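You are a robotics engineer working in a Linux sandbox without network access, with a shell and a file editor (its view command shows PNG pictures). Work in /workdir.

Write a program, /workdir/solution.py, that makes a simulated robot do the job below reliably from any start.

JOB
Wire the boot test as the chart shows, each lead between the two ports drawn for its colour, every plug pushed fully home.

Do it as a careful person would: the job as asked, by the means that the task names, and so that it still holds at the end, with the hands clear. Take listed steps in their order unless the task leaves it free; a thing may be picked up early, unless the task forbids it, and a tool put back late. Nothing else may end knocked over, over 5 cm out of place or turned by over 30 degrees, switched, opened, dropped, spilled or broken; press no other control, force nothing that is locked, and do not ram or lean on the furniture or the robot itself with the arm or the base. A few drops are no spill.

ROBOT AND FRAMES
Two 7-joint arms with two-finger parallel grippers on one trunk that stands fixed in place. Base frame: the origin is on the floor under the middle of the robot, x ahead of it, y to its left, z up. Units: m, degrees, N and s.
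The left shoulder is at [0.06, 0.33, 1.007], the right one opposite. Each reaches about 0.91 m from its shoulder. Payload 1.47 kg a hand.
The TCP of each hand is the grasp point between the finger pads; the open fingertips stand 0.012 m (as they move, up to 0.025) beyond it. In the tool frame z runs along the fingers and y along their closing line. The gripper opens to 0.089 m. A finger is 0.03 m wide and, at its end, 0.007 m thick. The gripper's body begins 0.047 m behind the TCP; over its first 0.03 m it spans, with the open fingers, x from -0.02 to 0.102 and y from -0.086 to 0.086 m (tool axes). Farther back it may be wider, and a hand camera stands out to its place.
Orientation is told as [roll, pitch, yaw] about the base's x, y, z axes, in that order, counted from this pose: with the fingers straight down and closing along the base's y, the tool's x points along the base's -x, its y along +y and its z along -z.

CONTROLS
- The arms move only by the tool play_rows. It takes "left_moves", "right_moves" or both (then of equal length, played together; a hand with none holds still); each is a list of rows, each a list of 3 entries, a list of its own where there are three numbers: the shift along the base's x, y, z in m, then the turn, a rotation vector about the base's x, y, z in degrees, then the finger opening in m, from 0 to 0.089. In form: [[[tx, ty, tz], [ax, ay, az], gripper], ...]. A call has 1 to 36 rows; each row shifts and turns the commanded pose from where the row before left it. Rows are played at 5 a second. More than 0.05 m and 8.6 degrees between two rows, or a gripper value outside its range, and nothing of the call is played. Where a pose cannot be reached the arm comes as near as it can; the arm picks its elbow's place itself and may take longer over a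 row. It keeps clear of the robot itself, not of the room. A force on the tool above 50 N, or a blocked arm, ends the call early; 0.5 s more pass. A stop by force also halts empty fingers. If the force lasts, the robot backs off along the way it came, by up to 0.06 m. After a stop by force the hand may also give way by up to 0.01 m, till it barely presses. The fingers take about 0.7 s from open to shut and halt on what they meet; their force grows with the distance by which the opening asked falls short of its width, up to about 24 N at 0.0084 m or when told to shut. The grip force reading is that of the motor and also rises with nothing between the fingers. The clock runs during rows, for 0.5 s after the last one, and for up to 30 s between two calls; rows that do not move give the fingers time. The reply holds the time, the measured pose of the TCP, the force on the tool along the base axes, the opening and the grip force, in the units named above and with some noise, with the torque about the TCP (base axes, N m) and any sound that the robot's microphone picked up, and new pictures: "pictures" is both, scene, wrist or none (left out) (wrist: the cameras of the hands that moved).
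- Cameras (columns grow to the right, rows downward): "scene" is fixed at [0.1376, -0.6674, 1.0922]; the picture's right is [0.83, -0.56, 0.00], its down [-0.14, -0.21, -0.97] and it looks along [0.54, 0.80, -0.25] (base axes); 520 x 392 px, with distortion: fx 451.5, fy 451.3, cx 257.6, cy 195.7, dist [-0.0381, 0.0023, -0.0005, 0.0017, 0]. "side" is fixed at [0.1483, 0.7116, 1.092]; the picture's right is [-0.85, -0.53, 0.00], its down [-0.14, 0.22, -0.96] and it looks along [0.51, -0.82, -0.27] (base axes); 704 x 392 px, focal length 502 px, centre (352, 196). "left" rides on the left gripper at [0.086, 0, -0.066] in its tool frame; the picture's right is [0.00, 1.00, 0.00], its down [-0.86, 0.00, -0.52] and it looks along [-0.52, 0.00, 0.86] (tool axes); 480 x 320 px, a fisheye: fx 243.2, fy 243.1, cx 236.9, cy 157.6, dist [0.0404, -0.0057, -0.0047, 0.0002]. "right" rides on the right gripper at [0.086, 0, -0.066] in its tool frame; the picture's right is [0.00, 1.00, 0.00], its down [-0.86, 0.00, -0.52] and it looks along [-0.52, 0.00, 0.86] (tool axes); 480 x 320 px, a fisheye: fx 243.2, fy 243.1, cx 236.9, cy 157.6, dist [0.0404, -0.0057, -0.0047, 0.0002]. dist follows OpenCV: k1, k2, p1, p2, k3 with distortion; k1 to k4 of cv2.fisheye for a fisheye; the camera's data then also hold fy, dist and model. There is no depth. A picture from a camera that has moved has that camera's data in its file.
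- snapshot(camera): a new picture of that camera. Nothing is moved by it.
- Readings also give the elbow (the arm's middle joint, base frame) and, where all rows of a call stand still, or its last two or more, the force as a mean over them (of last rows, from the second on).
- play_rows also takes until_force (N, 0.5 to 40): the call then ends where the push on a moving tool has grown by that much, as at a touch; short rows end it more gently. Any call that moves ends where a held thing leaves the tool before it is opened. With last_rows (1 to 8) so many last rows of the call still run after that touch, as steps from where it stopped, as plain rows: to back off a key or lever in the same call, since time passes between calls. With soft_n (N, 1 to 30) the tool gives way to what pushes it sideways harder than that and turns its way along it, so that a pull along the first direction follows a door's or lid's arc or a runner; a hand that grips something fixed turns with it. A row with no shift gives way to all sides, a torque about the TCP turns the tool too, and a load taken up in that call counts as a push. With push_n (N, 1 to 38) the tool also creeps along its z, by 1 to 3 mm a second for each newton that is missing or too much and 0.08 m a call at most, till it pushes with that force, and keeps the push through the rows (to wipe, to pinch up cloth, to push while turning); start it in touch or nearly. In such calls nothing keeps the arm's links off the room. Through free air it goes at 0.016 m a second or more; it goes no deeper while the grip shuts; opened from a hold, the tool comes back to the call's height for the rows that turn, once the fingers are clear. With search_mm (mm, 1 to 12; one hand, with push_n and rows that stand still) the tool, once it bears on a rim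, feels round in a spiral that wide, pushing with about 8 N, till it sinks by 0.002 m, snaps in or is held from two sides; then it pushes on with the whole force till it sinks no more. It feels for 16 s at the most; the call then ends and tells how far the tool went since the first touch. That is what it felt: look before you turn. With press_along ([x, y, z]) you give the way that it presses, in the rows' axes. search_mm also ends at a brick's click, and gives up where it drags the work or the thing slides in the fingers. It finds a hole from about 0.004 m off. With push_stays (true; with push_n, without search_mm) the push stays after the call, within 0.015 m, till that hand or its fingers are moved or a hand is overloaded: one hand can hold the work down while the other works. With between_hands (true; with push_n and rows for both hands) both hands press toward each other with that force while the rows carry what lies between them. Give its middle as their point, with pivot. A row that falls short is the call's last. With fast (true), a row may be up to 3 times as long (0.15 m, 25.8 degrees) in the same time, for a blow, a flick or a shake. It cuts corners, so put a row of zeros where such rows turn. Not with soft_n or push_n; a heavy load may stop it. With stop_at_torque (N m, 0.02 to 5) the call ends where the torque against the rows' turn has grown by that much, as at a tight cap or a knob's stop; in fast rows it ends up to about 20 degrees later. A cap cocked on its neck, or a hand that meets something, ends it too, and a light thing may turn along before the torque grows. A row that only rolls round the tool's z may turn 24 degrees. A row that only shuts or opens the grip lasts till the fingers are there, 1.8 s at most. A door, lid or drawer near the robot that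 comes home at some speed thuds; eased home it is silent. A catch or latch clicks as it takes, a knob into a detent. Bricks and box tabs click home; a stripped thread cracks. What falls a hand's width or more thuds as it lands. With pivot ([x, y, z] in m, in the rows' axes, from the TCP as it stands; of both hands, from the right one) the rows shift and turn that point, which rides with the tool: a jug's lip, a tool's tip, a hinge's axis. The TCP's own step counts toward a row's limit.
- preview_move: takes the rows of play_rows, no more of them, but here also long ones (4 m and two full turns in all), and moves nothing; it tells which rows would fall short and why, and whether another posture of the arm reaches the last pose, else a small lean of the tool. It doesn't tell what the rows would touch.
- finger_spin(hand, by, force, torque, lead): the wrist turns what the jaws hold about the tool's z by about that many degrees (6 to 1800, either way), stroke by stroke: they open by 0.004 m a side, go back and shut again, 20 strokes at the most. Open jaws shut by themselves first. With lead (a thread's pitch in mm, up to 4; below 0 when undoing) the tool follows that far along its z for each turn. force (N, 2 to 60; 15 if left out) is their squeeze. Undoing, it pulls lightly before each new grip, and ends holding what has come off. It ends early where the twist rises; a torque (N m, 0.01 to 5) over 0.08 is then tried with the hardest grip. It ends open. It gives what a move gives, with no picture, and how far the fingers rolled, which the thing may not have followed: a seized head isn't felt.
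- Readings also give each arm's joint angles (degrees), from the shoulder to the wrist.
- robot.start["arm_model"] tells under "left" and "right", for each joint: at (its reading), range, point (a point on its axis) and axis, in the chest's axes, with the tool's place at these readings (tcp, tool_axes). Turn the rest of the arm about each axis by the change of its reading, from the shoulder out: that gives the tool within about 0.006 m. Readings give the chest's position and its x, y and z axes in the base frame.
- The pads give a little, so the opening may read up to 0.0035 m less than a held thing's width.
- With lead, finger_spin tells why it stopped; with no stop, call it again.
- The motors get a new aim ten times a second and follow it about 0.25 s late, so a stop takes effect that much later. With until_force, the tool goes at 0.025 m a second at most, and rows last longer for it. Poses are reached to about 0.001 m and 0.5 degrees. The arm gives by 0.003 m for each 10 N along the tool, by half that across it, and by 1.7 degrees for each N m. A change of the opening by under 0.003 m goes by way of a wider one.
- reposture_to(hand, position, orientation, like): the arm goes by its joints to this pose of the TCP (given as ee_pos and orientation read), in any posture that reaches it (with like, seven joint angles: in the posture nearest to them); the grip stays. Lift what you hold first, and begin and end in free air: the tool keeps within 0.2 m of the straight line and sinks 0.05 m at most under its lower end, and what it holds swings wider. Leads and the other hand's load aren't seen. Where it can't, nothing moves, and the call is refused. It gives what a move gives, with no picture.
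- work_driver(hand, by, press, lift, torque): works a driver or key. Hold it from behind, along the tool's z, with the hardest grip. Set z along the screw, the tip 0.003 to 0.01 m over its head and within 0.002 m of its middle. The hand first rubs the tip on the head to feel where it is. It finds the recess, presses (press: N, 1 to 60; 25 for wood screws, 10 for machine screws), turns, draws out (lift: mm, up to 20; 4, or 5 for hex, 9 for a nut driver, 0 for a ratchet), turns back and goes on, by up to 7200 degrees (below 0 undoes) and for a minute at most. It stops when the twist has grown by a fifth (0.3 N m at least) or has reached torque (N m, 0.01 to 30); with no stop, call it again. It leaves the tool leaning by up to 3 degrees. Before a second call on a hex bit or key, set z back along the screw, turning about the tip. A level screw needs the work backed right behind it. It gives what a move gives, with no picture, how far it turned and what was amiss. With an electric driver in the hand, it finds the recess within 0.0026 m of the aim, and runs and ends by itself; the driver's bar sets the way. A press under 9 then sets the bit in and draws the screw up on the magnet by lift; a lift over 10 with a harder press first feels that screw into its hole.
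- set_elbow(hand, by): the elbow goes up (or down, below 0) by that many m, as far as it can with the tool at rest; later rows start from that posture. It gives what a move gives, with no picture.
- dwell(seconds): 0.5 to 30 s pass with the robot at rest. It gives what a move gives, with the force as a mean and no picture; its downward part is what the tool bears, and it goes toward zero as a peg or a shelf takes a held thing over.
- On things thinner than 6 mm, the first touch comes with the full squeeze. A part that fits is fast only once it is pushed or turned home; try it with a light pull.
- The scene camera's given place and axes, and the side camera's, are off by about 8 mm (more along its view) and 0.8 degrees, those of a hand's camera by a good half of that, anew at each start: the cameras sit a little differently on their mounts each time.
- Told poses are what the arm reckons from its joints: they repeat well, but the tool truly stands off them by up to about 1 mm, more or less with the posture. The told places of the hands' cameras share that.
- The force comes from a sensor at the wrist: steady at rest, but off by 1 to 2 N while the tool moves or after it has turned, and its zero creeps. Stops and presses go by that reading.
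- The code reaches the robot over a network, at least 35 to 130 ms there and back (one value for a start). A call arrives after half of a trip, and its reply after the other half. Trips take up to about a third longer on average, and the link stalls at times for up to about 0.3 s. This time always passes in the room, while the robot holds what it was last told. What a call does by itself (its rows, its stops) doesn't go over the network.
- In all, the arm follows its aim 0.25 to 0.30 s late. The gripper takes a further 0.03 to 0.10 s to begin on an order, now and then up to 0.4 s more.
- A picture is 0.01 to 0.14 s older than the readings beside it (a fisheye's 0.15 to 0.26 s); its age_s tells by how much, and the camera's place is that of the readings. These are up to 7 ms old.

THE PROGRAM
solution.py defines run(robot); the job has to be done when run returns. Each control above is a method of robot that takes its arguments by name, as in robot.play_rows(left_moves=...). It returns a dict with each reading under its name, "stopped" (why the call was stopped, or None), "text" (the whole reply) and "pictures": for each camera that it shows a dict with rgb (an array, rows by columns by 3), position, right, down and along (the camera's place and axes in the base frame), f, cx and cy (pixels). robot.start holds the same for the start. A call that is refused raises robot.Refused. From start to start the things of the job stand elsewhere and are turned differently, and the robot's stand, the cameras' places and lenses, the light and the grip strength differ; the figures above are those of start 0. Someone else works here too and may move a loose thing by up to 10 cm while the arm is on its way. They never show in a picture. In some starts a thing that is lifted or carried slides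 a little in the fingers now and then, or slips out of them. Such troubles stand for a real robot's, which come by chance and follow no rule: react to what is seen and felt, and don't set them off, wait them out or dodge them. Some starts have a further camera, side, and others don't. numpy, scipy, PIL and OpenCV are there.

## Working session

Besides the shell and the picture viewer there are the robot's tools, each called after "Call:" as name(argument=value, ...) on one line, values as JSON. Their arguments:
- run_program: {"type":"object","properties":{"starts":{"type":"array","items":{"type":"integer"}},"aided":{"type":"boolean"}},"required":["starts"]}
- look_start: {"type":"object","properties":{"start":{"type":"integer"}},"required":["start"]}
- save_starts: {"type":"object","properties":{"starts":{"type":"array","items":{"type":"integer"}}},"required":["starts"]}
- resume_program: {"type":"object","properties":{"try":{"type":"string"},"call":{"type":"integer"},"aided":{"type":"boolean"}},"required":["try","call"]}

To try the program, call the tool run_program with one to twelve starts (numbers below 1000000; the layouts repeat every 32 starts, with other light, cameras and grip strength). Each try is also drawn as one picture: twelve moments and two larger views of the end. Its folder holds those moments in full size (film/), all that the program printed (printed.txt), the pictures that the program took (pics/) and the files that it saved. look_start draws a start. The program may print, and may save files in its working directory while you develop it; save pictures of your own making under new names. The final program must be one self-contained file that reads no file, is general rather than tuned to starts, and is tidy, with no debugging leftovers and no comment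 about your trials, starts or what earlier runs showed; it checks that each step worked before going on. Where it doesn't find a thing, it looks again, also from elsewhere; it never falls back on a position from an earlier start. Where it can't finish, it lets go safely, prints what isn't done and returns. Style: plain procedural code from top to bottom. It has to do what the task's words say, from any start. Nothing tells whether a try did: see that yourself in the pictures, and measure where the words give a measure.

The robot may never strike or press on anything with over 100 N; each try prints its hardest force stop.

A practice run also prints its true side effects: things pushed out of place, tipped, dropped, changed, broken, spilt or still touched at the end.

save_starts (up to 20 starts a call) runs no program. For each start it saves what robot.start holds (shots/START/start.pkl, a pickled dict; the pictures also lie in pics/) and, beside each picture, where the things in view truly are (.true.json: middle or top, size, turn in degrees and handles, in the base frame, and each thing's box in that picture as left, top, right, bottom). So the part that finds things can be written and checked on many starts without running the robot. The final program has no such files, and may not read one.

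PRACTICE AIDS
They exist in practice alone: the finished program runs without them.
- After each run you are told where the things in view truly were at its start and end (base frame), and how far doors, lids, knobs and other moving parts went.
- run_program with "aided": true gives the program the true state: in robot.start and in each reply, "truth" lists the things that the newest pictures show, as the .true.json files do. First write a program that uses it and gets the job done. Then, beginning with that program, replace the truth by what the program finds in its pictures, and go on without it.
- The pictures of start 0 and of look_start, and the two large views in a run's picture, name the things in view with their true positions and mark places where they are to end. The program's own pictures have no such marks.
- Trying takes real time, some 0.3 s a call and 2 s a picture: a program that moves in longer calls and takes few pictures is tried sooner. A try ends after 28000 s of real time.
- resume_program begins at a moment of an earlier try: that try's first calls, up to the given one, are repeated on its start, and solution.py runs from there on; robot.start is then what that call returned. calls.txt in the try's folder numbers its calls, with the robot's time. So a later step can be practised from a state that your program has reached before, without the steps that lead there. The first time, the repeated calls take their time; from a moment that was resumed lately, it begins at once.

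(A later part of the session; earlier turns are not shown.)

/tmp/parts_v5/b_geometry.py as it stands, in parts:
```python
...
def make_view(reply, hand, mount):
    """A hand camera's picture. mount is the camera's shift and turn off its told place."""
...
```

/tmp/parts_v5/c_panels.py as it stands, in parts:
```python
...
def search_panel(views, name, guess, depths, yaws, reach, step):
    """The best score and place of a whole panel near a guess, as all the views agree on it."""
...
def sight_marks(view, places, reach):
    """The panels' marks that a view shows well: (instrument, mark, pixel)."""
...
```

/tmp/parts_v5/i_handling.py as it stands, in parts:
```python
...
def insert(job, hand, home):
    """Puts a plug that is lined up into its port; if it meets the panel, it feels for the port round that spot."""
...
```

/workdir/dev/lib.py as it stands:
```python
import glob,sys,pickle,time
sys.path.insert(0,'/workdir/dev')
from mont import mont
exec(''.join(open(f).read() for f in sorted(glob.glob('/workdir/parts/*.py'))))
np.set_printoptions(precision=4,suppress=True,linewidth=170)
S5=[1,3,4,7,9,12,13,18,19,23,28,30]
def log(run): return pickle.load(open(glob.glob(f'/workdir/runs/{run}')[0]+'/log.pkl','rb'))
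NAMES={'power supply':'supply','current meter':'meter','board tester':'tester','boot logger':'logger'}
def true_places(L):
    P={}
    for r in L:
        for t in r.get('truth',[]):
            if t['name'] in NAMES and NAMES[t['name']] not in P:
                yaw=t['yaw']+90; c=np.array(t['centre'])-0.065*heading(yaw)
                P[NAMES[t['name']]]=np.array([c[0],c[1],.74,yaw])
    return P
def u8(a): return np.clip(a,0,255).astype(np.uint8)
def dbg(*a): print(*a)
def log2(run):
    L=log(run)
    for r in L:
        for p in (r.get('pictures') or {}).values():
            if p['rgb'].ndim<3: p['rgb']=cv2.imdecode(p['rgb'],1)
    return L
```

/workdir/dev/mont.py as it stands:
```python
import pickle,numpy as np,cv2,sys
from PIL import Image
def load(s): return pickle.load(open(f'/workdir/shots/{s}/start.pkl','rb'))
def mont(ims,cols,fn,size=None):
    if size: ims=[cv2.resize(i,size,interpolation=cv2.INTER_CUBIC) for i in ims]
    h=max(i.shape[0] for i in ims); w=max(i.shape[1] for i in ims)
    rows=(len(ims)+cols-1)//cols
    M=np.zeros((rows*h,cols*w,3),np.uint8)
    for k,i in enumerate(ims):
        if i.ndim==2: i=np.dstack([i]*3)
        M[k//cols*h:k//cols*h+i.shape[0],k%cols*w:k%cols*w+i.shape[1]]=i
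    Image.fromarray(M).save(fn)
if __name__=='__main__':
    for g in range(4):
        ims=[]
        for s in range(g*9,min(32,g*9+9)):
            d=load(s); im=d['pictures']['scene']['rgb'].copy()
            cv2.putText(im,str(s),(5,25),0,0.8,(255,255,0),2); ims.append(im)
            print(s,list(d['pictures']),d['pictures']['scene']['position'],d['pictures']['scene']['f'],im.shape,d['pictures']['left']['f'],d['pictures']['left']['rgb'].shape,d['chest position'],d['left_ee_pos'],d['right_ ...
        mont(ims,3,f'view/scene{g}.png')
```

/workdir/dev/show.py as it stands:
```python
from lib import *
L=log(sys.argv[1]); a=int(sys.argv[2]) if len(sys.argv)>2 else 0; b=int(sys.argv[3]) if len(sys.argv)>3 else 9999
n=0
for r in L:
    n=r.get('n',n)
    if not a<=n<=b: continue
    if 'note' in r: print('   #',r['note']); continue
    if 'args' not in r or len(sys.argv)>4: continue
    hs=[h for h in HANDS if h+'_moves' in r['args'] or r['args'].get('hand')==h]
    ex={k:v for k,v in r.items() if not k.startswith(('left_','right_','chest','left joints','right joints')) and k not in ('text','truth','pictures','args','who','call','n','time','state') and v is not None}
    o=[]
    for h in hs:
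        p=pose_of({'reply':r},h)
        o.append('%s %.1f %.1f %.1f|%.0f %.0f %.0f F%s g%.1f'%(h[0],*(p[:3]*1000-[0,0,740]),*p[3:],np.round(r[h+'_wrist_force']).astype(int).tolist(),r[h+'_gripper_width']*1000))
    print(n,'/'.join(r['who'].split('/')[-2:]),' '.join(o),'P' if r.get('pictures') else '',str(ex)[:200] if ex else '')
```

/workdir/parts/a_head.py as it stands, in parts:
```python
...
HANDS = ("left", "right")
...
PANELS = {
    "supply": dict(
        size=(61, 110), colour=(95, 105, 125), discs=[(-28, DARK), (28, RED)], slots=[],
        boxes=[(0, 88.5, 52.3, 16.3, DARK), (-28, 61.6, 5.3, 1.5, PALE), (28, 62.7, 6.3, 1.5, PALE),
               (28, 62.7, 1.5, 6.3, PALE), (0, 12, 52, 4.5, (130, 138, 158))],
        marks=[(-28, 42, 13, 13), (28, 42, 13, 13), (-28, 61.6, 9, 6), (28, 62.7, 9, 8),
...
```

```bash
cd /workdir; ls runs/024_start140/pics | grep png | tr '\n' ' '; echo; python dev/show.py 025_start140 0 300 notes | grep -E 'HANDLE|inhand|rear|NOSNAP|PRESS' | cut -c1-110
```

```text
000_left.png 000_right.png 000_scene.png 000_side.png 003_left.png 003_right.png 004_left.png 004_right.png 006_left.png 006_right.png 008_left.png 008_right.png 009_left.png 009_right.png 014_left.png 014_right.png 015_left.png 015_right.png 018_left.png 026_right.png 048_left.png 048_right.png 050_left.png 050_right.png 053_left.png 066_left.png 066_right.png 067_left.png 067_right.png 070_right.png 086_left.png 086_right.png 087_left.png 087_right.png 090_right.png 105_left.png 105_right.png 106_left.png 106_right.png 110_left.png 117_right.png 129_left.png 142_right.png 153_left.png 153_right.png 155_left.png 155_right.png 157_left.png 172_left.png 172_right.png 173_left.png 173_right.png 175_left.png 182_right.png 193_right.png 212_left.png 212_right.png 214_left.png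 214_right.png 216_right.png 225_right.png 236_left.png 236_right.png 237_left.png 237_right.png 240_left.png 246_right.png 257_left.png 269_right.png 279_left.png 279_right.png 280_left.png 280_right.png 283_left.png 289_right.png 300_left.png 312_right.png 324_left.png 324_right.png 325_left.png 325_right.png 
   # HANDLE red ('yellow', 'white', 'black') lr
   # HANDLE yellow None lr
   # HANDLE yellow None r
   # HANDLE yellow () r
   # HANDLE yellow None lr
   # inhand left meter OUT [-0.0, -0.0, 0.0] [-0.2, 0.1, 0.1] -89.0 90 0.0135
   # inhand right tester + [0.0, -0.0, 1.0] [-0.8, 0.5, 0.6] -89.0 90 0.0135
   # HANDLE white None l
   # HANDLE white None lr
   # inhand right logger DATA [-0.0, 0.0, 0.0] [-0.8, 0.5, 0.4] -90.0 90 0.0173
   # HANDLE white None r
   # inhand right tester DATA [0.0, -0.0, 0.0] [-1.8, 0.9, 0.5] -89.0 88 0.0173
   # HANDLE black None lr
   # inhand left supply - [0.0, 0.0, 0.0] [0.5, -0.3, 0.7] -90.0 90 0.014
   # inhand right tester - [-0.0, 0.0, 0.0] [-0.6, -0.1, 0.7] -90.0 90 0.0135
   # HANDLE red None lr
   # inhand left supply + [0.0, -0.0, -0.0] [-0.0, 0.2, 0.5] -90.0 91 0.0135
   # inhand right meter IN [20.0, 0.0, 0.0] [-1.5, -0.2, 0.6] -90.0 91 0.0127
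   # rear supply + 30.3 [13.0, 13.0, 12.0, 12.0, 6.0, 5.0, 4.0, 3.0, 4.0, 3.0, 4.0, 3.0]
   # rear meter IN 29.7 [14.0, 14.0, 14.0, 13.0, 6.0, 5.0, 4.0, 4.0, 4.0, 4.0, 3.0, 3.0]
   # rear meter OUT 30.0 [13.0, 13.0, 13.0, 12.0, 6.0, 5.0, 4.0, 4.0, 4.0, 3.0, 3.0, 3.0]
   # rear tester + 28.8 [13.0, 13.0, 13.0, 10.0, 5.0, 5.0, 3.0, 4.0, 3.0, 3.0, 3.0, 3.0]
   # rear tester DATA 30.3 [18.0, 18.0, 18.0, 18.0, 6.0, 6.0, 4.0, 4.0, 4.0, 4.0, 4.0, 3.0]
   # rear logger DATA 30.7 [21.0, 21.0, 21.0, 20.0, 8.0, 7.0, 6.0, 6.0, 5.0, 5.0, 5.0, 5.0]
   # rear supply - 30.4 [12.0, 12.0, 12.0, 12.0, 7.0, 5.0, 4.0, 3.0, 4.0, 3.0, 4.0, 4.0]
   # rear tester - 29.0 [11.0, 11.0, 11.0, 10.0, 5.0, 4.0, 3.0, 3.0, 3.0, 3.0, 3.0, 2.0]
```

```bash
cd /workdir; awk '{printf "%s:%.1f ", $1, $2-p; p=$2}' runs/024_start140/calls.txt
```

```text
1:1.2 2:1.7 3:1.6 4:4.2 5:9.3 6:3.1 7:2.4 8:4.7 9:1.9 10:2.0 11:2.3 12:7.2 13:1.7 14:1.4 15:2.6 16:2.2 17:1.6 18:3.6 19:1.7 20:1.5 21:2.7 22:2.2 23:1.5 24:1.8 25:1.9 26:2.0 27:2.6 28:2.2 29:2.1 30:1.5 31:1.8 32:1.5 33:1.8 34:1.7 35:3.2 36:2.1 37:2.2 38:7.5 39:1.9 40:1.6 41:2.5 42:2.4 43:1.9 44:2.0 45:1.9 46:1.3 47:1.7 48:3.8 49:2.1 50:2.2 51:7.8 52:1.6 53:1.5 54:2.4 55:2.5 56:1.5 57:3.0 58:3.5 59:2.2 60:2.1 61:1.5 62:1.8 63:1.7 64:3.8 65:2.1 66:2.3 67:7.9 68:1.6 69:1.5 70:2.7 71:2.2 72:1.5 73:3.0 74:1.4 75:2.2 76:2.1 77:1.4 78:1.9 79:1.6 80:4.1 81:2.0 82:2.3 83:5.6 84:3.2 85:1.6 86:1.5 87:2.6 88:2.5 89:1.4 90:2.9 91:1.6 92:1.5 93:2.5 94:2.0 95:1.7 96:1.8 97:1.2 98:2.1 99:3.8 100:1.7 101:1.4 102:1.3 103:2.6 104:1.4 105:1.5 106:1.4 107:1.5 108:1.4 109:1.9 110:2.8 111:2.3 112:1.7 113:1.4 114:1.3 115:2.6 116:1.4 117:1.5 118:1.4 119:1.5 120:2.3 121:1.9 122:2.8 123:2.0 124:2.3 125:6.9 126:1.7 127:1.5 128:2.5 129:2.2 130:1.5 131:1.6 132:2.4 133:1.3 134:2.0 135:1.5 136:1.8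 137:1.7 138:3.8 139:2.1 140:2.3 141:7.0 142:1.9 143:1.4 144:2.7 145:2.1 146:1.6 147:2.6 148:1.7 149:1.5 150:2.4 151:2.3 152:1.7 153:1.4 154:2.5 155:2.2 156:3.7 157:1.7 158:1.6 159:1.3 160:2.3 161:1.4 162:1.4 163:1.5 164:1.5 165:1.4 166:1.9 167:1.3 168:2.7 169:2.2 170:1.9 171:2.0 172:1.5 173:1.8 174:1.7 175:3.0 176:2.1 177:2.3 178:5.4 179:1.7 180:1.4 181:2.7 182:2.0 183:1.5 184:2.0 185:1.5 186:1.6 187:1.7 188:1.3 189:1.7 190:1.4 191:1.5 192:1.4 193:1.5 194:1.5 195:1.4 196:1.9 197:2.0 198:2.1 199:2.2 200:6.0 201:1.8 202:1.6 203:2.5 204:2.2 205:1.7 206:3.0 207:1.9 208:1.5 209:2.5 210:2.3 211:1.4 212:1.4 213:2.1 214:2.5 215:3.2 216:1.7 217:1.4 218:1.3 219:2.5 220:1.4 221:1.5 222:1.5 223:1.4 224:1.6 225:1.8 226:1.4 227:1.7 228:1.4 229:1.3 230:2.6 231:1.4 232:1.5 233:1.4 234:1.5 235:1.4 236:1.9 237:2.4 238:2.1 239:2.3 240:5.4 241:1.6 242:1.5 243:2.5 244:2.2 245:1.5 246:3.0 247:1.7 248:1.6 249:2.6 250:2.1 251:1.6 252:1.9 253:1.2 254:2.1 255:3.4 256:1.7 257:1.4 258:1.3 259:2.6 260:1.5 261:1.4 262:1.5 263:1.4 264:1.5 265:1.8 266:2.7 267:2.0 268:1.7 269:1.5 270:1.2 271:2.7 272:1.4 273:1.4 274:1.5 275:1.5 276:1.8 277:1.9 278:1.2 279:3.5 280:3.0 281:2.1 282:3.9 
```

```bash
cd /workdir; cat > solution.py <<'P'
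def run(robot):
    r = robot.start
    def show(r):
        print(r["time"], r.get("heard"), r.get("stopped"), r["right_ee_pos"], r["right_orientation"], r["right_wrist_force"], r["right_gripper_width"], [t["centre"] for t in r.get("truth") or [] if t["name"] == "red plug"])
    show(r)
    show(robot.snapshot(camera="right"))
P
```

```text
(no output)
```

Call:
resume_program(try="024_start140", call=274, aided=true)

```text
start 140: the program crashed; ended at 593 s after 1 calls; force stops 0; side effects: bt red lead b is still touched; picture: runs/026_start140/film.png
truly, at the start (base frame, m): red lead middle [0.644, 0.052, 0.743]; red plug middle [0.633, 0.217, 0.746], turned 1.0 degrees; red plug middle [0.673, -0.111, 0.75], turned -165.0 degrees; yellow lead middle [0.672, -0.102, 0.742]; yellow plug middle [0.675, 0.064, 0.746], turned -1.0 degrees; yellow plug middle [0.668, -0.268, 0.746], turned 179.0 degrees; white lead middle [0.626, -0.04, 0.742]; white plug middle [0.607, 0.122, 0.744], turned 8.0 degrees; white plug middle [0.649, -0.2, 0.744], turned -169.0 degrees; black lead middle [0.574, -0.056, 0.742]; black plug middle [0.584, 0.189, 0.746], turned -2.0 degrees; black plug middle [0.564, -0.302, 0.746], turned 178.0 degrees; boot logger middle [0.765, -0.231, 0.788], turned -90.0 degrees; address label middle [0.73, -0.385, 0.815], turned -90.0 degrees; board tester middle [0.765, -0.091, 0.782], turned -90.0 degrees; power supply middle [0.765, 0.195, 0.795], turned -90.0 degrees
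truly, at the end (base frame, m): red lead middle [0.598, 0.133, 0.769]; red plug middle [0.693, 0.167, 0.782], turned -90.0 degrees; red plug middle [0.691, 0.09, 0.782], turned -90.0 degrees; yellow lead middle [0.599, -0.006, 0.77]; yellow plug middle [0.692, 0.034, 0.782], turned -90.0 degrees; yellow plug middle [0.693, -0.037, 0.782], turned -90.0 degrees; white lead middle [0.599, -0.187, 0.772]; white plug middle [0.689, -0.145, 0.783], turned -91.0 degrees; white plug middle [0.689, -0.231, 0.782], turned -90.0 degrees; black lead middle [0.588, 0.062, 0.759]; black plug middle [0.692, 0.223, 0.782], turned -90.0 degrees; black plug middle [0.693, -0.091, 0.782], turned -90.0 degrees; current meter middle [0.765, 0.062, 0.788], turned -90.0 degrees; power supply middle [0.765, 0.195, 0.795], turned -90.0 degrees; back rest middle [0.725, 0.425, 0.79], turned -90.0 degrees; board tester middle [0.765, -0.091, 0.782], turned -90.0 degrees
truly, parts that move: brown mailer left inner wall turns from 90 (shut) to 0 (open) degrees: -0 at the start, -0 to -0 on the way, -0 at the end; brown mailer left front ear turns from 90 (shut) to 0 (open) degrees: -0 at the start, -0 to -0 on the way, -0 at the end; brown mailer left wall top turns from 90 (shut) to 0 (open) degrees: -0 at the start, -0 to -0 on the way, -0 at the end; brown mailer left outer wall turns from 90 (shut) to 0 (open) degrees: -0 at the start, -0 to -0 on the way, -0 at the end
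592.5 snap None [0.677, 0.0832, 0.8] [19.8, 0.7, 0.4] [-8.0, -2.9, 1.7] 0.0132 [[0.693, 0.167, 0.782], [0.691, 0.09, 0.782]]
Traceback (most recent call last):
  File "solution.py", line 6, in run
    show(robot.snapshot(camera="right"))
    ~~~~^^^^^^^^^^^^^^^^^^^^^^^^^^^^^^^^
  File "solution.py", line 4, in show
    print(r["time"], r.get("heard"), r.get("stopped"), r["right_ee_pos"], r["right_orientation"], r["right_wrist_force"], r["right_gripper_width"], [t["centre"] for t in r.get("truth") or [] if t["name"] == "red plug"])
          ~^^^^^^^^
KeyError: 'time'
```

```bash
cd /workdir; python dev/show.py 025_start150 0 300 notes | grep -A14 'inhand.*logger' | cut -c1-110;  python dev/show.py 025_start150 0 300 notes | grep -E 'rear|PRESS|NOSNAP' | cut -c1-60; cd dev; cat > h2.py <<'P'
# force at snap; logger slide
from lib import *
import os,collections
S=collections.defaultdict(list)
for d in sorted(glob.glob('/workdir/runs/'+sys.argv[1])):
    if not os.path.exists(d+'/log.pkl'): continue
    L=log(os.path.basename(d)); k=None
    for r in L:
        t=r.get('note','')
        if t.startswith('port'): k='DATA' in t
        if t.startswith('push') and 'snap' in t: S[k].append(float(t.split()[2]))
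    A,B=true_places(L),true_places(L[::-1])
    m={n:((B[n]-A[n])*[1000,1000,1000,1])[[0,1,3]].round().tolist() for n in A if np.abs((B[n]-A[n])*[1000,1000,1000,1]).max()>1.5}
    if m: print(d[-11:],m)
for k,v in S.items(): print(k,len(v),np.percentile(v,[0,10,50,90,100]))
P
python h2.py '01[678]*'
```

```text
   # inhand right logger DATA [0.0, -0.0, -14.0] [-0.6, 0.7, -0.1] -105.0 90 0.0175
   # port logger DATA 0.8946 [0.2888, 0.4664]
   # push 6.6 0.7 set()
   # push 6.5 5.8 set()
   # push 5.8 10.4 set()
   # push 4.6 13.8 set()
   # push 1.3 11.8 set()
   # push -0.8 12.3 set()
   # push -6.9 5.7 set()
   # NOSNAP 0.5787
   # push 18.1 0.6 set()
   # push 18.0 6.1 set()
   # push -5.6 2.0 set()
   # push -6.2 6.1 set()
   # push -7.2 8.9 set()
   # NOSNAP 0.5787
   # rear supply + 30.0 [13.0, 13.0, 13.0, 13.0, 6.0, 5.0, 4
   # rear meter IN 29.6 [14.0, 14.0, 13.0, 12.0, 6.0, 5.0, 4
   # rear meter OUT 30.9 [14.0, 13.0, 13.0, 13.0, 7.0, 5.0, 
   # rear tester + 30.9 [13.0, 13.0, 13.0, 12.0, 7.0, 5.0, 4
   # rear tester DATA 32.0 [17.0, 17.0, 18.0, 17.0, 12.0, 6.
   # rear logger DATA 22.9 [0.0, 14.0, 7.0, 7.0, 5.0, 5.0, 5
   # rear supply - 30.6 [12.0, 12.0, 12.0, 12.0, 7.0, 5.0, 4
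   # rear tester - 30.7 [14.0, 14.0, 13.0, 13.0, 7.0, 5.0, 4
   # rear supply + 30.1 [13.0, 14.0, 14.0, 13.0, 7.0, 6.0, 4
   # rear meter IN 29.8 [13.0, 13.0, 13.0, 11.0, 6.0, 5.0, 4
   # rear meter OUT 31.0 [14.0, 14.0, 13.0, 13.0, 8.0, 6.0, 
   # rear tester + 42.2 [0.0, 0.0, 0.0, 0.0, 0.0, 0.0, 4.0, 
   # rear tester DATA 31.9 [18.0, 17.0, 17.0, 17.0, 11.0, 6.
   # rear logger DATA 16.0 [0.0, 0.0, 0.0, 0.0, 0.0, 0.0, 0.
   # rear supply - 30.5 [13.0, 13.0, 13.0, 13.0, 7.0, 6.0, 4
   # rear tester - 31.6 [13.0, 13.0, 13.0, 13.0, 8.0, 5.0, 4
   # rear supply + 29.7 [13.0, 13.0, 13.0, 12.0, 6.0, 5.0, 4
   # rear meter IN 29.6 [14.0, 14.0, 13.0, 13.0, 6.0, 5.0, 4
   # rear meter OUT 30.7 [14.0, 13.0, 13.0, 13.0, 6.0, 5.0, 
   # rear tester + 30.3 [13.0, 13.0, 13.0, 12.0, 6.0, 5.0, 4
   # rear tester DATA 33.1 [18.0, 17.0, 17.0, 17.0, 16.0, 6.
   # rear logger DATA 32.1 [0.0, 10.0, 19.0, 19.0, 13.0, 7.0
   # rear supply - 30.2 [13.0, 13.0, 13.0, 12.0, 6.0, 6.0, 4
   # rear tester - 30.9 [13.0, 13.0, 13.0, 13.0, 6.0, 5.0, 4
016_start67 {'logger': [2.0, 1.0, -1.0]}
016_start71 {'logger': [-1.0, 6.0, -3.0]}
017_start79 {'logger': [2.0, 0.0, 0.0]}
18_start108 {'meter': [1.0, -2.0, 0.0]}
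False 209 [ 2.8   7.18  8.2   9.9  13.5 ]
True 68 [ 6.3   7.5   8.7  12.13 13.6 ]
```

```bash
cd /workdir; cat dev/show.py; python dev/show.py 025_start150 0 300 | grep -n 'logger DATA' | cut -c1-100
```

```text
from lib import *
L=log(sys.argv[1]); a=int(sys.argv[2]) if len(sys.argv)>2 else 0; b=int(sys.argv[3]) if len(sys.argv)>3 else 9999
n=0
for r in L:
    n=r.get('n',n)
    if not a<=n<=b: continue
    if 'note' in r: print('   #',r['note']); continue
    if 'args' not in r or len(sys.argv)>4: continue
    hs=[h for h in HANDS if h+'_moves' in r['args'] or r['args'].get('hand')==h]
    ex={k:v for k,v in r.items() if not k.startswith(('left_','right_','chest','left joints','right joints')) and k not in ('text','truth','pictures','args','who','call','n','time','state') and v is not None}
    o=[]
    for h in hs:
        p=pose_of({'reply':r},h)
        o.append('%s %.1f %.1f %.1f|%.0f %.0f %.0f F%s g%.1f'%(h[0],*(p[:3]*1000-[0,0,740]),*p[3:],np.round(r[h+'_wrist_force']).astype(int).tolist(),r[h+'_gripper_width']*1000))
    print(n,'/'.join(r['who'].split('/')[-2:]),' '.join(o),'P' if r.get('pictures') else '',str(ex)[:200] if ex else '')
124:   # inhand right logger DATA [0.0, -0.0, -14.0] [-0.6, 0.7, -0.1] -105.0 90 0.0175
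125:   # port logger DATA 0.8946 [0.2888, 0.4664]
336:   # rear logger DATA 22.9 [0.0, 14.0, 7.0, 7.0, 5.0, 5.0, 5.0, 5.0, 5.0, 4.0, 4.0, 4.0]
361:   # rear logger DATA 16.0 [0.0, 0.0, 0.0, 0.0, 0.0, 0.0, 0.0, 0.0, 0.0, 0.0, 0.0, 0.0]
387:   # rear logger DATA 32.1 [0.0, 10.0, 19.0, 19.0, 13.0, 7.0, 6.0, 5.0, 5.0, 5.0, 5.0, 5.0]
```

```bash
cd /workdir; python dev/show.py 025_start150 0 300 | sed -n '122,185p' | cut -c1-190; echo ...;  python dev/show.py 025_start150 0 300 | sed -n '326,392p' | grep -v rear | cut -c1-170
```

```text
81 line_up/move r 564.3 -163.2 40.6|0 -0 -14 F[0, 0, 0] g17.5  
82 look/move r 593.6 -170.9 41.2|0 -0 -14 F[0, 0, 0] g17.5 P 
   # inhand right logger DATA [0.0, -0.0, -14.0] [-0.6, 0.7, -0.1] -105.0 90 0.0175
   # port logger DATA 0.8946 [0.2888, 0.4664]
83 insert/move r 594.6 -170.5 41.1|0 -0 -14 F[0, 0, 0] g17.5  
84 insert/push_home r 606.3 -174.0 41.1|-0 0 -15 F[-1, 0, 0] g17.5  {'stopped': "stopped in row 7 (right hand): the force on the tool changed by as much as was asked; the commanded pose now 
   # push 6.6 0.7 set()
85 push_home/advance r 606.5 -174.0 41.2|-0 1 -15 F[-6, 0, 2] g17.5  
   # push 6.5 5.8 set()
86 push_home/advance r 607.1 -174.1 41.5|-0 1 -14 F[-11, 0, 3] g17.5  
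   # push 5.8 10.4 set()
87 push_home/advance r 608.4 -174.1 41.3|-1 1 -14 F[-14, 1, 4] g17.5  
   # push 4.6 13.8 set()
88 push_home/advance r 611.7 -174.5 41.1|-0 1 -14 F[-12, 2, 2] g17.1  
   # push 1.3 11.8 set()
89 push_home/advance r 613.8 -174.4 41.3|-0 1 -14 F[-12, 3, 2] g17.1  
   # push -0.8 12.3 set()
90 push_home/advance r 619.5 -176.6 41.1|-0 1 -14 F[-6, 2, -2] g17.1  
   # push -6.9 5.7 set()
91 push_home/advance r 619.5 -176.6 41.1|-0 1 -14 F[-2, 2, -3] g17.1  
92 push_home/advance r 618.8 -178.0 41.1|-0 1 -15 F[-1, -1, -4] g17.1  
   # NOSNAP 0.5787
93 insert/move r 598.8 -172.5 41.6|0 -1 -15 F[5, -2, -4] g17.1  
94 insert/move r 590.2 -168.7 36.0|0 0 -14 F[0, 0, 0] g17.1  
95 insert/move r 594.0 -170.5 37.4|-0 0 -14 F[0, 0, 0] g17.1  
96 insert/push_home r 595.3 -170.3 37.7|-0 0 -14 F[-1, 0, 0] g17.1  {'stopped': "stopped in row 4 (right hand): the force on the tool changed by as much as was asked; the commanded pose now 
   # push 18.1 0.6 set()
97 push_home/advance r 595.4 -170.3 37.4|-0 1 -14 F[-6, 1, 2] g17.1  
   # push 18.0 6.1 set()
98 insert/move r 596.1 -172.2 42.6|0 0 -14 F[-2, 0, -6] g17.1  
99 insert/push_home r 618.2 -176.4 45.3|0 0 -14 F[-4, 1, -5] g17.1  
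   # push -5.6 2.0 set()
100 push_home/advance r 618.7 -176.9 44.3|0 0 -14 F[-8, 2, -5] g17.1  
   # push -6.2 6.1 set()
101 push_home/advance r 619.7 -177.1 43.7|0 1 -14 F[-11, 1, -5] g17.1  
   # push -7.2 8.9 set()
102 push_home/advance r 622.8 -178.5 43.3|0 1 -14 F[-9, 1, -6] g17.1  {'heard': 'snap'}
   # push -10.6 7.1 {'snap'}
103 push_home/advance r 623.1 -178.9 44.0|0 0 -14 F[-5, 1, -6] g17.1  
104 release/grip r 623.6 -179.1 44.2|0 0 -14 F[0, 0, 0] g27.3  
105 release/move r 625.9 -179.8 118.3|0 -1 -14 F[0, 0, 0] g27.3  
106 release/move r 623.3 -179.8 113.8|0 0 -14 F[0, 0, 0] g27.3  
107 rest/move l 549.7 192.4 170.4|0 12 20 F[0, 0, 0] g88.9 r 549.7 -208.0 170.3|0 12 -20 F[0, 0, 0] g88.9  
108 look/move l 524.4 96.3 109.8|-0 8 0 F[0, 0, 0] g88.9 r 524.9 -113.5 109.3|0 8 -0 F[0, 0, 0] g88.9 P 
109 look/move l 525.0 241.3 110.5|-0 8 20 F[0, 0, 0] g88.9 r 525.0 -258.0 111.0|0 8 -20 F[0, 0, 0] g88.9 P 
   # lead red [([-36.0, 132.0], 90, 0.93), ([-37.0, -182.0], -90, 0.93)] {'l': ([-26.0, 0.0], 0, 0, 22), 'r': ([16.0, 0.0], 0, 0, 12)}
   # lead black [([-182.0, 43.0], 99, 0.82), ([-111.0, -429.0], -81, 0.81)] {'l': ([0.0, 0.0], 0, 0, -11), 'r': ([0.0, 0.0], 0, 0, -11)}
   # hinder br rb cross 
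   # HANDLE black ('red',) lr
110 cruise/move l 469.2 147.4 124.6|0 -0 99 F[-1, 1, 0] g50.0  
111 look/move l 468.1 148.2 65.1|0 0 99 F[-1, 1, 0] g50.0 P 
   # close left [([0.4672, 0.1555, 0.7465], 99.1, 0.83)]
   # grasp ([0.0, 0.0, 99.0], 0, 0.026, -11)
112 pinch/move l 468.6 148.2 54.8|-0 -0 99 F[-1, 1, 0] g25.9  
113 pinch/move l 468.5 148.9 20.0|-0 0 99 F[0, 0, 0] g25.9  
114 take/pinch l 468.6 148.4 0.5|-0 0 99 F[0, 0, 0] g25.9  
   # landed [0.3002, -0.2151, 0.4511]
115 pinch/grip l 468.9 148.3 0.4|-0 -0 99 F[0, 0, 0] g14.0  
116 cruise/move r 538.0 -310.2 124.7|-0 0 -81 F[0, 0, 0] g50.0  
117 look/move r 537.4 -310.0 65.4|0 -0 -81 F[0, 0, 0] g50.0 P 
   # close right [([0.5385, -0.3158, 0.7465], -79.9, 0.84)]
   # grasp ([0.0, 0.0, -80.0], 0, 0.026, -11)
118 pinch/move r 537.3 -308.5 55.2|0 -0 -80 F[0, 0, 0] g25.9  
119 pinch/move r 536.7 -308.8 19.9|0 -0 -80 F[0, 0, 0] g25.9  
...
214 release/grip r 629.6 -42.1 37.8|0 0 0 F[0, 0, 0] g24.5  
215 release/move r 629.3 -42.5 108.1|0 0 0 F[0, 0, 0] g24.5  
216 rest/move l 549.4 191.6 170.1|-0 12 20 F[0, 0, 0] g88.9 r 550.2 -208.4 170.1|-0 12 -20 F[0, 0, 0] g88.9  
217 look/move l 605.1 251.1 140.9|0 12 90 F[-1, 1, 0] g88.9 r 604.7 -69.0 140.2|0 12 -90 F[0, 0, 0] g88.9 P 
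218 look/move l 604.3 160.8 139.5|0 12 90 F[-1, 1, 0] g88.9 r 603.9 -159.3 140.2|-0 12 -90 F[0, 0, 0] g88.9 P 
219 rest/move l 550.2 191.9 170.6|-0 12 20 F[0, 0, 0] g88.9 r 550.1 -208.4 170.2|0 12 -20 F[0, 0, 0] g88.9  
220 look/move l 524.3 96.4 109.8|0 8 -0 F[0, 0, 0] g88.9 r 524.7 -113.0 109.6|0 8 -0 F[0, 0, 0] g88.9 P 
221 look/move l 524.7 241.6 109.4|0 8 20 F[0, 0, 0] g88.9 r 524.9 -257.7 110.4|0 8 -20 F[0, 0, 0] g88.9 P 
   # MOVED logger []
222 look/move l 444.3 161.9 225.1|0 -10 0 F[0, 0, 0] g88.9 r 444.4 -178.6 225.0|-0 -10 -0 F[0, 0, 0] g88.9 P 
223 look/move l 532.1 138.5 116.1|-0 -10 45 F[0, 0, 0] g88.9 r 531.5 -161.1 115.6|0 -10 -45 F[0, 0, 0] g88.9 P 
224 look/move l 540.6 139.2 107.0|-0 -30 0 F[0, 0, 0] g88.9 r 541.1 -161.6 106.8|-0 -30 -0 F[0, 0, 0] g88.9 P 
225 look/move l 461.3 188.5 66.7|0 15 -0 F[0, 0, 0] g88.9 r 460.8 -210.8 66.6|0 15 0 F[0, 0, 0] g88.9 P 
   # UNSEEN
226 look/move l 490.0 121.4 138.2|-0 10 10 F[0, 0, 0] g88.9 r 490.5 -139.0 138.9|0 10 -10 F[0, 0, 0] g88.9 P 
227 look/move l 500.5 290.9 148.9|0 5 60 F[-1, 0, 0] g88.9 r 500.3 -308.7 148.7|0 5 -60 F[0, 0, 0] g88.9 P 
   # UNSEEN
   # lead white [] {}
   # hinder  cross 
228 rest/move l 550.9 192.0 168.2|-0 12 20 F[0, 0, 0] g88.9 r 550.8 -208.5 168.5|0 12 -20 F[0, 0, 0] g88.9  
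229 look/move l 604.8 220.0 138.9|0 12 90 F[-1, 1, 0] g88.9 r 604.4 -100.6 138.6|-0 12 -90 F[0, 0, 0] g88.9 P 
230 look/move l 604.9 129.4 138.3|-0 12 90 F[-1, 1, 0] g88.9 r 605.3 -190.3 139.1|0 12 -90 F[0, 0, 0] g88.9 P 
231 rest/move l 550.9 191.3 169.2|0 12 20 F[0, 0, 0] g88.9 r 550.5 -208.2 168.8|0 12 -20 F[0, 0, 0] g88.9  
232 look/move l 525.0 96.2 108.1|0 8 0 F[0, 0, 0] g88.9 r 524.3 -113.9 108.6|0 8 0 F[0, 0, 0] g88.9 P 
233 look/move l 525.2 241.9 109.2|0 8 20 F[0, 0, 0] g88.9 r 525.3 -258.3 108.7|0 8 -20 F[0, 0, 0] g88.9 P 
   # MOVED logger []
234 look/move l 444.8 161.3 223.4|-0 -10 0 F[0, 0, 0] g88.9 r 445.8 -179.0 223.7|-0 -10 -0 F[0, 0, 0] g88.9 P 
235 look/move l 536.0 140.8 113.6|0 -10 45 F[0, 0, 0] g88.9 r 535.3 -159.4 113.1|0 -10 -45 F[0, 0, 0] g88.9 P 
236 look/move l 545.6 140.5 103.9|0 -30 -0 F[0, 0, 0] g88.9 r 545.6 -159.1 104.3|0 -30 -0 F[0, 0, 0] g88.9 P 
237 look/move l 465.5 190.8 63.7|0 15 -0 F[0, 0, 0] g88.9 r 465.5 -209.2 64.1|0 15 0 F[0, 0, 0] g88.9 P 
   # UNSEEN
238 look/move l 489.4 121.5 140.0|-0 10 10 F[0, 0, 0] g88.9 r 489.9 -138.1 139.5|-0 10 -10 F[0, 0, 0] g88.9 P 
239 look/move l 499.3 292.3 150.5|-0 5 60 F[0, 0, 0] g88.9 r 499.7 -308.3 151.3|0 5 -60 F[0, 0, 0] g88.9 P 
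   # UNSEEN
   # lead yellow [] {}
   # lead white [] {}
   # hinder  cross 
240 rest/move l 550.4 191.5 169.8|0 12 20 F[0, 0, 0] g88.9 r 549.5 -207.8 169.4|0 12 -20 F[0, 0, 0] g88.9  
241 look/move l 604.7 249.6 140.4|-0 12 90 F[-1, 1, 0] g88.9 r 604.7 -71.2 139.9|-0 12 -90 F[0, 0, 0] g88.9 P 
242 look/move l 604.6 158.9 140.1|-0 12 90 F[-1, 1, 0] g88.9 r 604.7 -160.6 140.4|-0 12 -90 F[0, 0, 0] g88.9 P 
243 rest/move l 550.4 192.0 169.6|0 12 20 F[0, 0, 0] g88.9 r 549.8 -208.5 170.1|0 12 -20 F[0, 0, 0] g88.9  
   # cpu 49.9825
```

```bash
cd /workdir; cd dev; cat > /tmp/q.py <<'P'
import sys; sys.path.insert(0,'/workdir/dev')
from lib import *
L={r['n']:r for r in log2('025_start150') if 'n' in r}
print(true_places(list(L.values())[::-1]))
for n in (222,223,226,234,235,238):
    s=L[n]['state']; print(n,{k:(v*[1000,1000,1000,1]).round(1).tolist() for k,v in s['places'].items()}, (s['mounts']['right']*1000).round(1))
import cv2
im=np.vstack([np.hstack([L[n]['pictures']['right']['rgb'] for n in ns]) for ns in ((222,223),(224,225))])
cv2.imwrite('/workdir/view/a.png',im[...,::-1])
P
python /tmp/q.py
```

```text
{'logger': array([  0.6429,  -0.1843,   0.74  , -14.    ]), 'supply': array([0.65 , 0.245, 0.74 , 0.   ]), 'meter': array([0.65 , 0.112, 0.74 , 0.   ]), 'tester': array([ 0.65 , -0.041,  0.74 ,  0.   ])}
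222 {'supply': [649.9, 244.6, 740.0, -0.1], 'meter': [649.7, 111.7, 740.0, -0.2], 'tester': [649.8, -40.7, 740.0, 0.4], 'logger': [633.8, -181.0, 740.0, -14.4]} [-0.9  2.6  2.   0.8  3.   7.7]
223 {'supply': [642.1, 241.7, 746.4, -0.3], 'meter': [641.2, 108.9, 746.4, -0.3], 'tester': [638.9, -43.2, 746.4, -0.4], 'logger': [583.1, -220.0, 746.4, -1.1]} [-1.   3.9  2.1  1.8 13.5  4.6]
226 {'supply': [650.3, 244.5, 738.7, -0.0], 'meter': [650.2, 111.4, 738.7, 0.0], 'tester': [649.7, -41.8, 738.7, -0.6], 'logger': [595.8, -243.2, 738.7, -1.2]} [-3.1  1.2  6.7 -0.5 11.4  9.7]
234 {'supply': [650.3, 244.5, 738.7, -0.0], 'meter': [650.2, 111.4, 738.7, 0.0], 'tester': [649.7, -41.8, 738.7, -0.6], 'logger': [595.8, -243.2, 738.7, -1.2]} [-3.1  1.2  6.7 -0.5 11.4  9.7]
235 {'supply': [645.5, 243.4, 743.8, 0.2], 'meter': [645.6, 110.8, 743.8, 0.1], 'tester': [645.8, -42.0, 743.8, 0.5], 'logger': [638.5, -184.9, 743.8, -14.3]} [-0.8  0.9 -2.5 -1.6  3.7 10. ]
238 {'supply': [649.8, 244.8, 740.2, 0.1], 'meter': [649.7, 111.8, 740.2, -0.1], 'tester': [650.4, -40.7, 740.2, 1.2], 'logger': [643.9, -184.0, 740.2, -13.8]} [-0.7  2.5  2.  -1.1  3.2  7.2]
```

View /workdir/view/a.png

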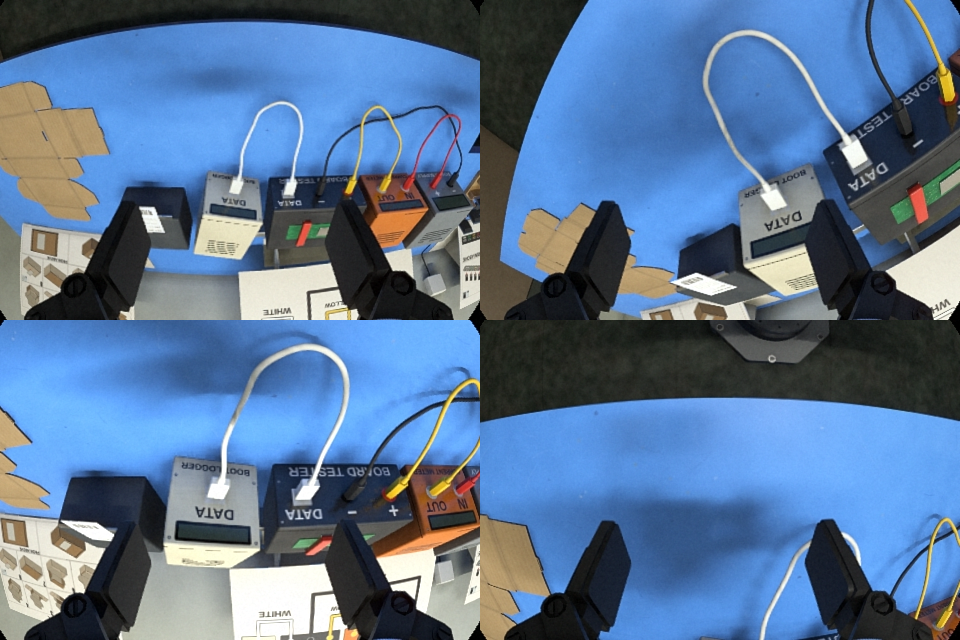

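```bash
cd /workdir/dev; cat f2.py; cat > /tmp/q.py <<'P'
import sys; sys.path.insert(0,'/workdir/dev')
from lib import *
L={r['n']:r for r in log2('025_start150') if 'n' in r}
s=L[222]['state']
V=[make_view(L[222],h,s['mounts'][h]) for h in HANDS]
for name in PANELS:
  g=np.append(s['places'][name][:3],0)
  for vs in ([V[0]],[V[1]],V):
    sc,p=search_panel(vs,name,g,range(-120,61,10),range(-18,19,9),(12,150),3.0); print(name,len(vs),vs[0]['hand'],round(sc,2),p)
T=true_places(list(L.values())[::-1])
for v in V: print(search_panel([v],'logger',T['logger'],[-5,0,5],[-5,0,5],(6,6),3.0))
for n0,n1 in ((222,226),(234,238)):
    s=L[n1]['state']
    V=[make_view(L[n],h,s['mounts'][h]) for n in range(n0,n1) for h in HANDS]
    for name in PANELS: print(n1,name,[len(sight_marks(v,{name:s['places'][name]},5)) for v in V])
P
python /tmp/q.py
```

```text
# f2.py RUNGLOB : offline calibrate
import lib,os
from lib import *
from multiprocessing import Pool
def one(d):
    L=[r for r in log2(os.path.basename(d)) if 'n' in r]; T=true_places(L)
    rs=[r for r in L if r.get('pictures') and 'calibrate' in r.get('who','') and 'survey' not in r['who']]
    rs=rs[:1]+rs[-4:]
    job=dict(mounts={h:np.zeros(6) for h in HANDS},wired=set())
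    def look(job,goals):
        r=rs.pop(0); return [make_view(r,h,job['mounts'][h]) for h in goals]
    lib.look=look; t=time.time()
    try: ok=lib.find_instruments(job)
    except IndexError: ok='RETRY'
    e=np.array([(job['places'][n]-T[n])*[1000,1000,1000,1] for n in T])
    return '%s %s %s %.0fs'%(d[-11:],ok,np.abs(e).max(0).round(1),time.time()-t)
if __name__=='__main__':
    cv2.setNumThreads(1)
    with Pool(2) as P:
        print(' | '.join(P.imap(one,sorted(glob.glob('/workdir/runs/'+sys.argv[1])))))
supply 1 left 0.67 [0.6499 0.2451 0.7402 0.    ]
supply 1 right 0.75 [0.6499 0.2445 0.7397 0.    ]
supply 2 left 0.71 [0.6499 0.2446 0.74   0.    ]
meter 1 left 0.56 [0.6497 0.1122 0.7404 0.    ]
meter 1 right 0.52 [0.6497 0.1106 0.7403 0.    ]
meter 2 left 0.54 [0.6497 0.1117 0.74   0.    ]
tester 1 left 0.09 [ 0.6298 -0.0375  0.7391  0.    ]
tester 1 right 0.19 [ 0.6398 -0.0377  0.7309  0.    ]
tester 2 left 0.13 [ 0.6298 -0.0392  0.7398  0.    ]
logger 1 left 0.7 [ 0.5838 -0.1979  0.7502  0.    ]
logger 1 right 0.66 [  0.6525  -0.1852   0.7336 -18.    ]
logger 2 left 0.67 [  0.6515  -0.1881   0.734  -18.    ]
(np.float32(0.7132197), array([  0.6473,  -0.1873,   0.7371, -14.    ]))
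(np.float32(0.69029236), array([  0.6478,  -0.1855,   0.737 , -14.    ]))
226 supply [5, 5, 5, 0, 5, 0, 0, 0]
226 meter [2, 2, 2, 0, 2, 1, 0, 0]
226 tester [2, 1, 1, 1, 2, 1, 0, 0]
226 logger [0, 0, 0, 1, 0, 0, 0, 0]
238 supply [4, 5, 5, 0, 5, 0, 0, 0]
238 meter [2, 2, 2, 0, 2, 1, 0, 0]
238 tester [2, 1, 1, 1, 1, 1, 0, 0]
238 logger [2, 2, 0, 1, 1, 2, 0, 0]
```

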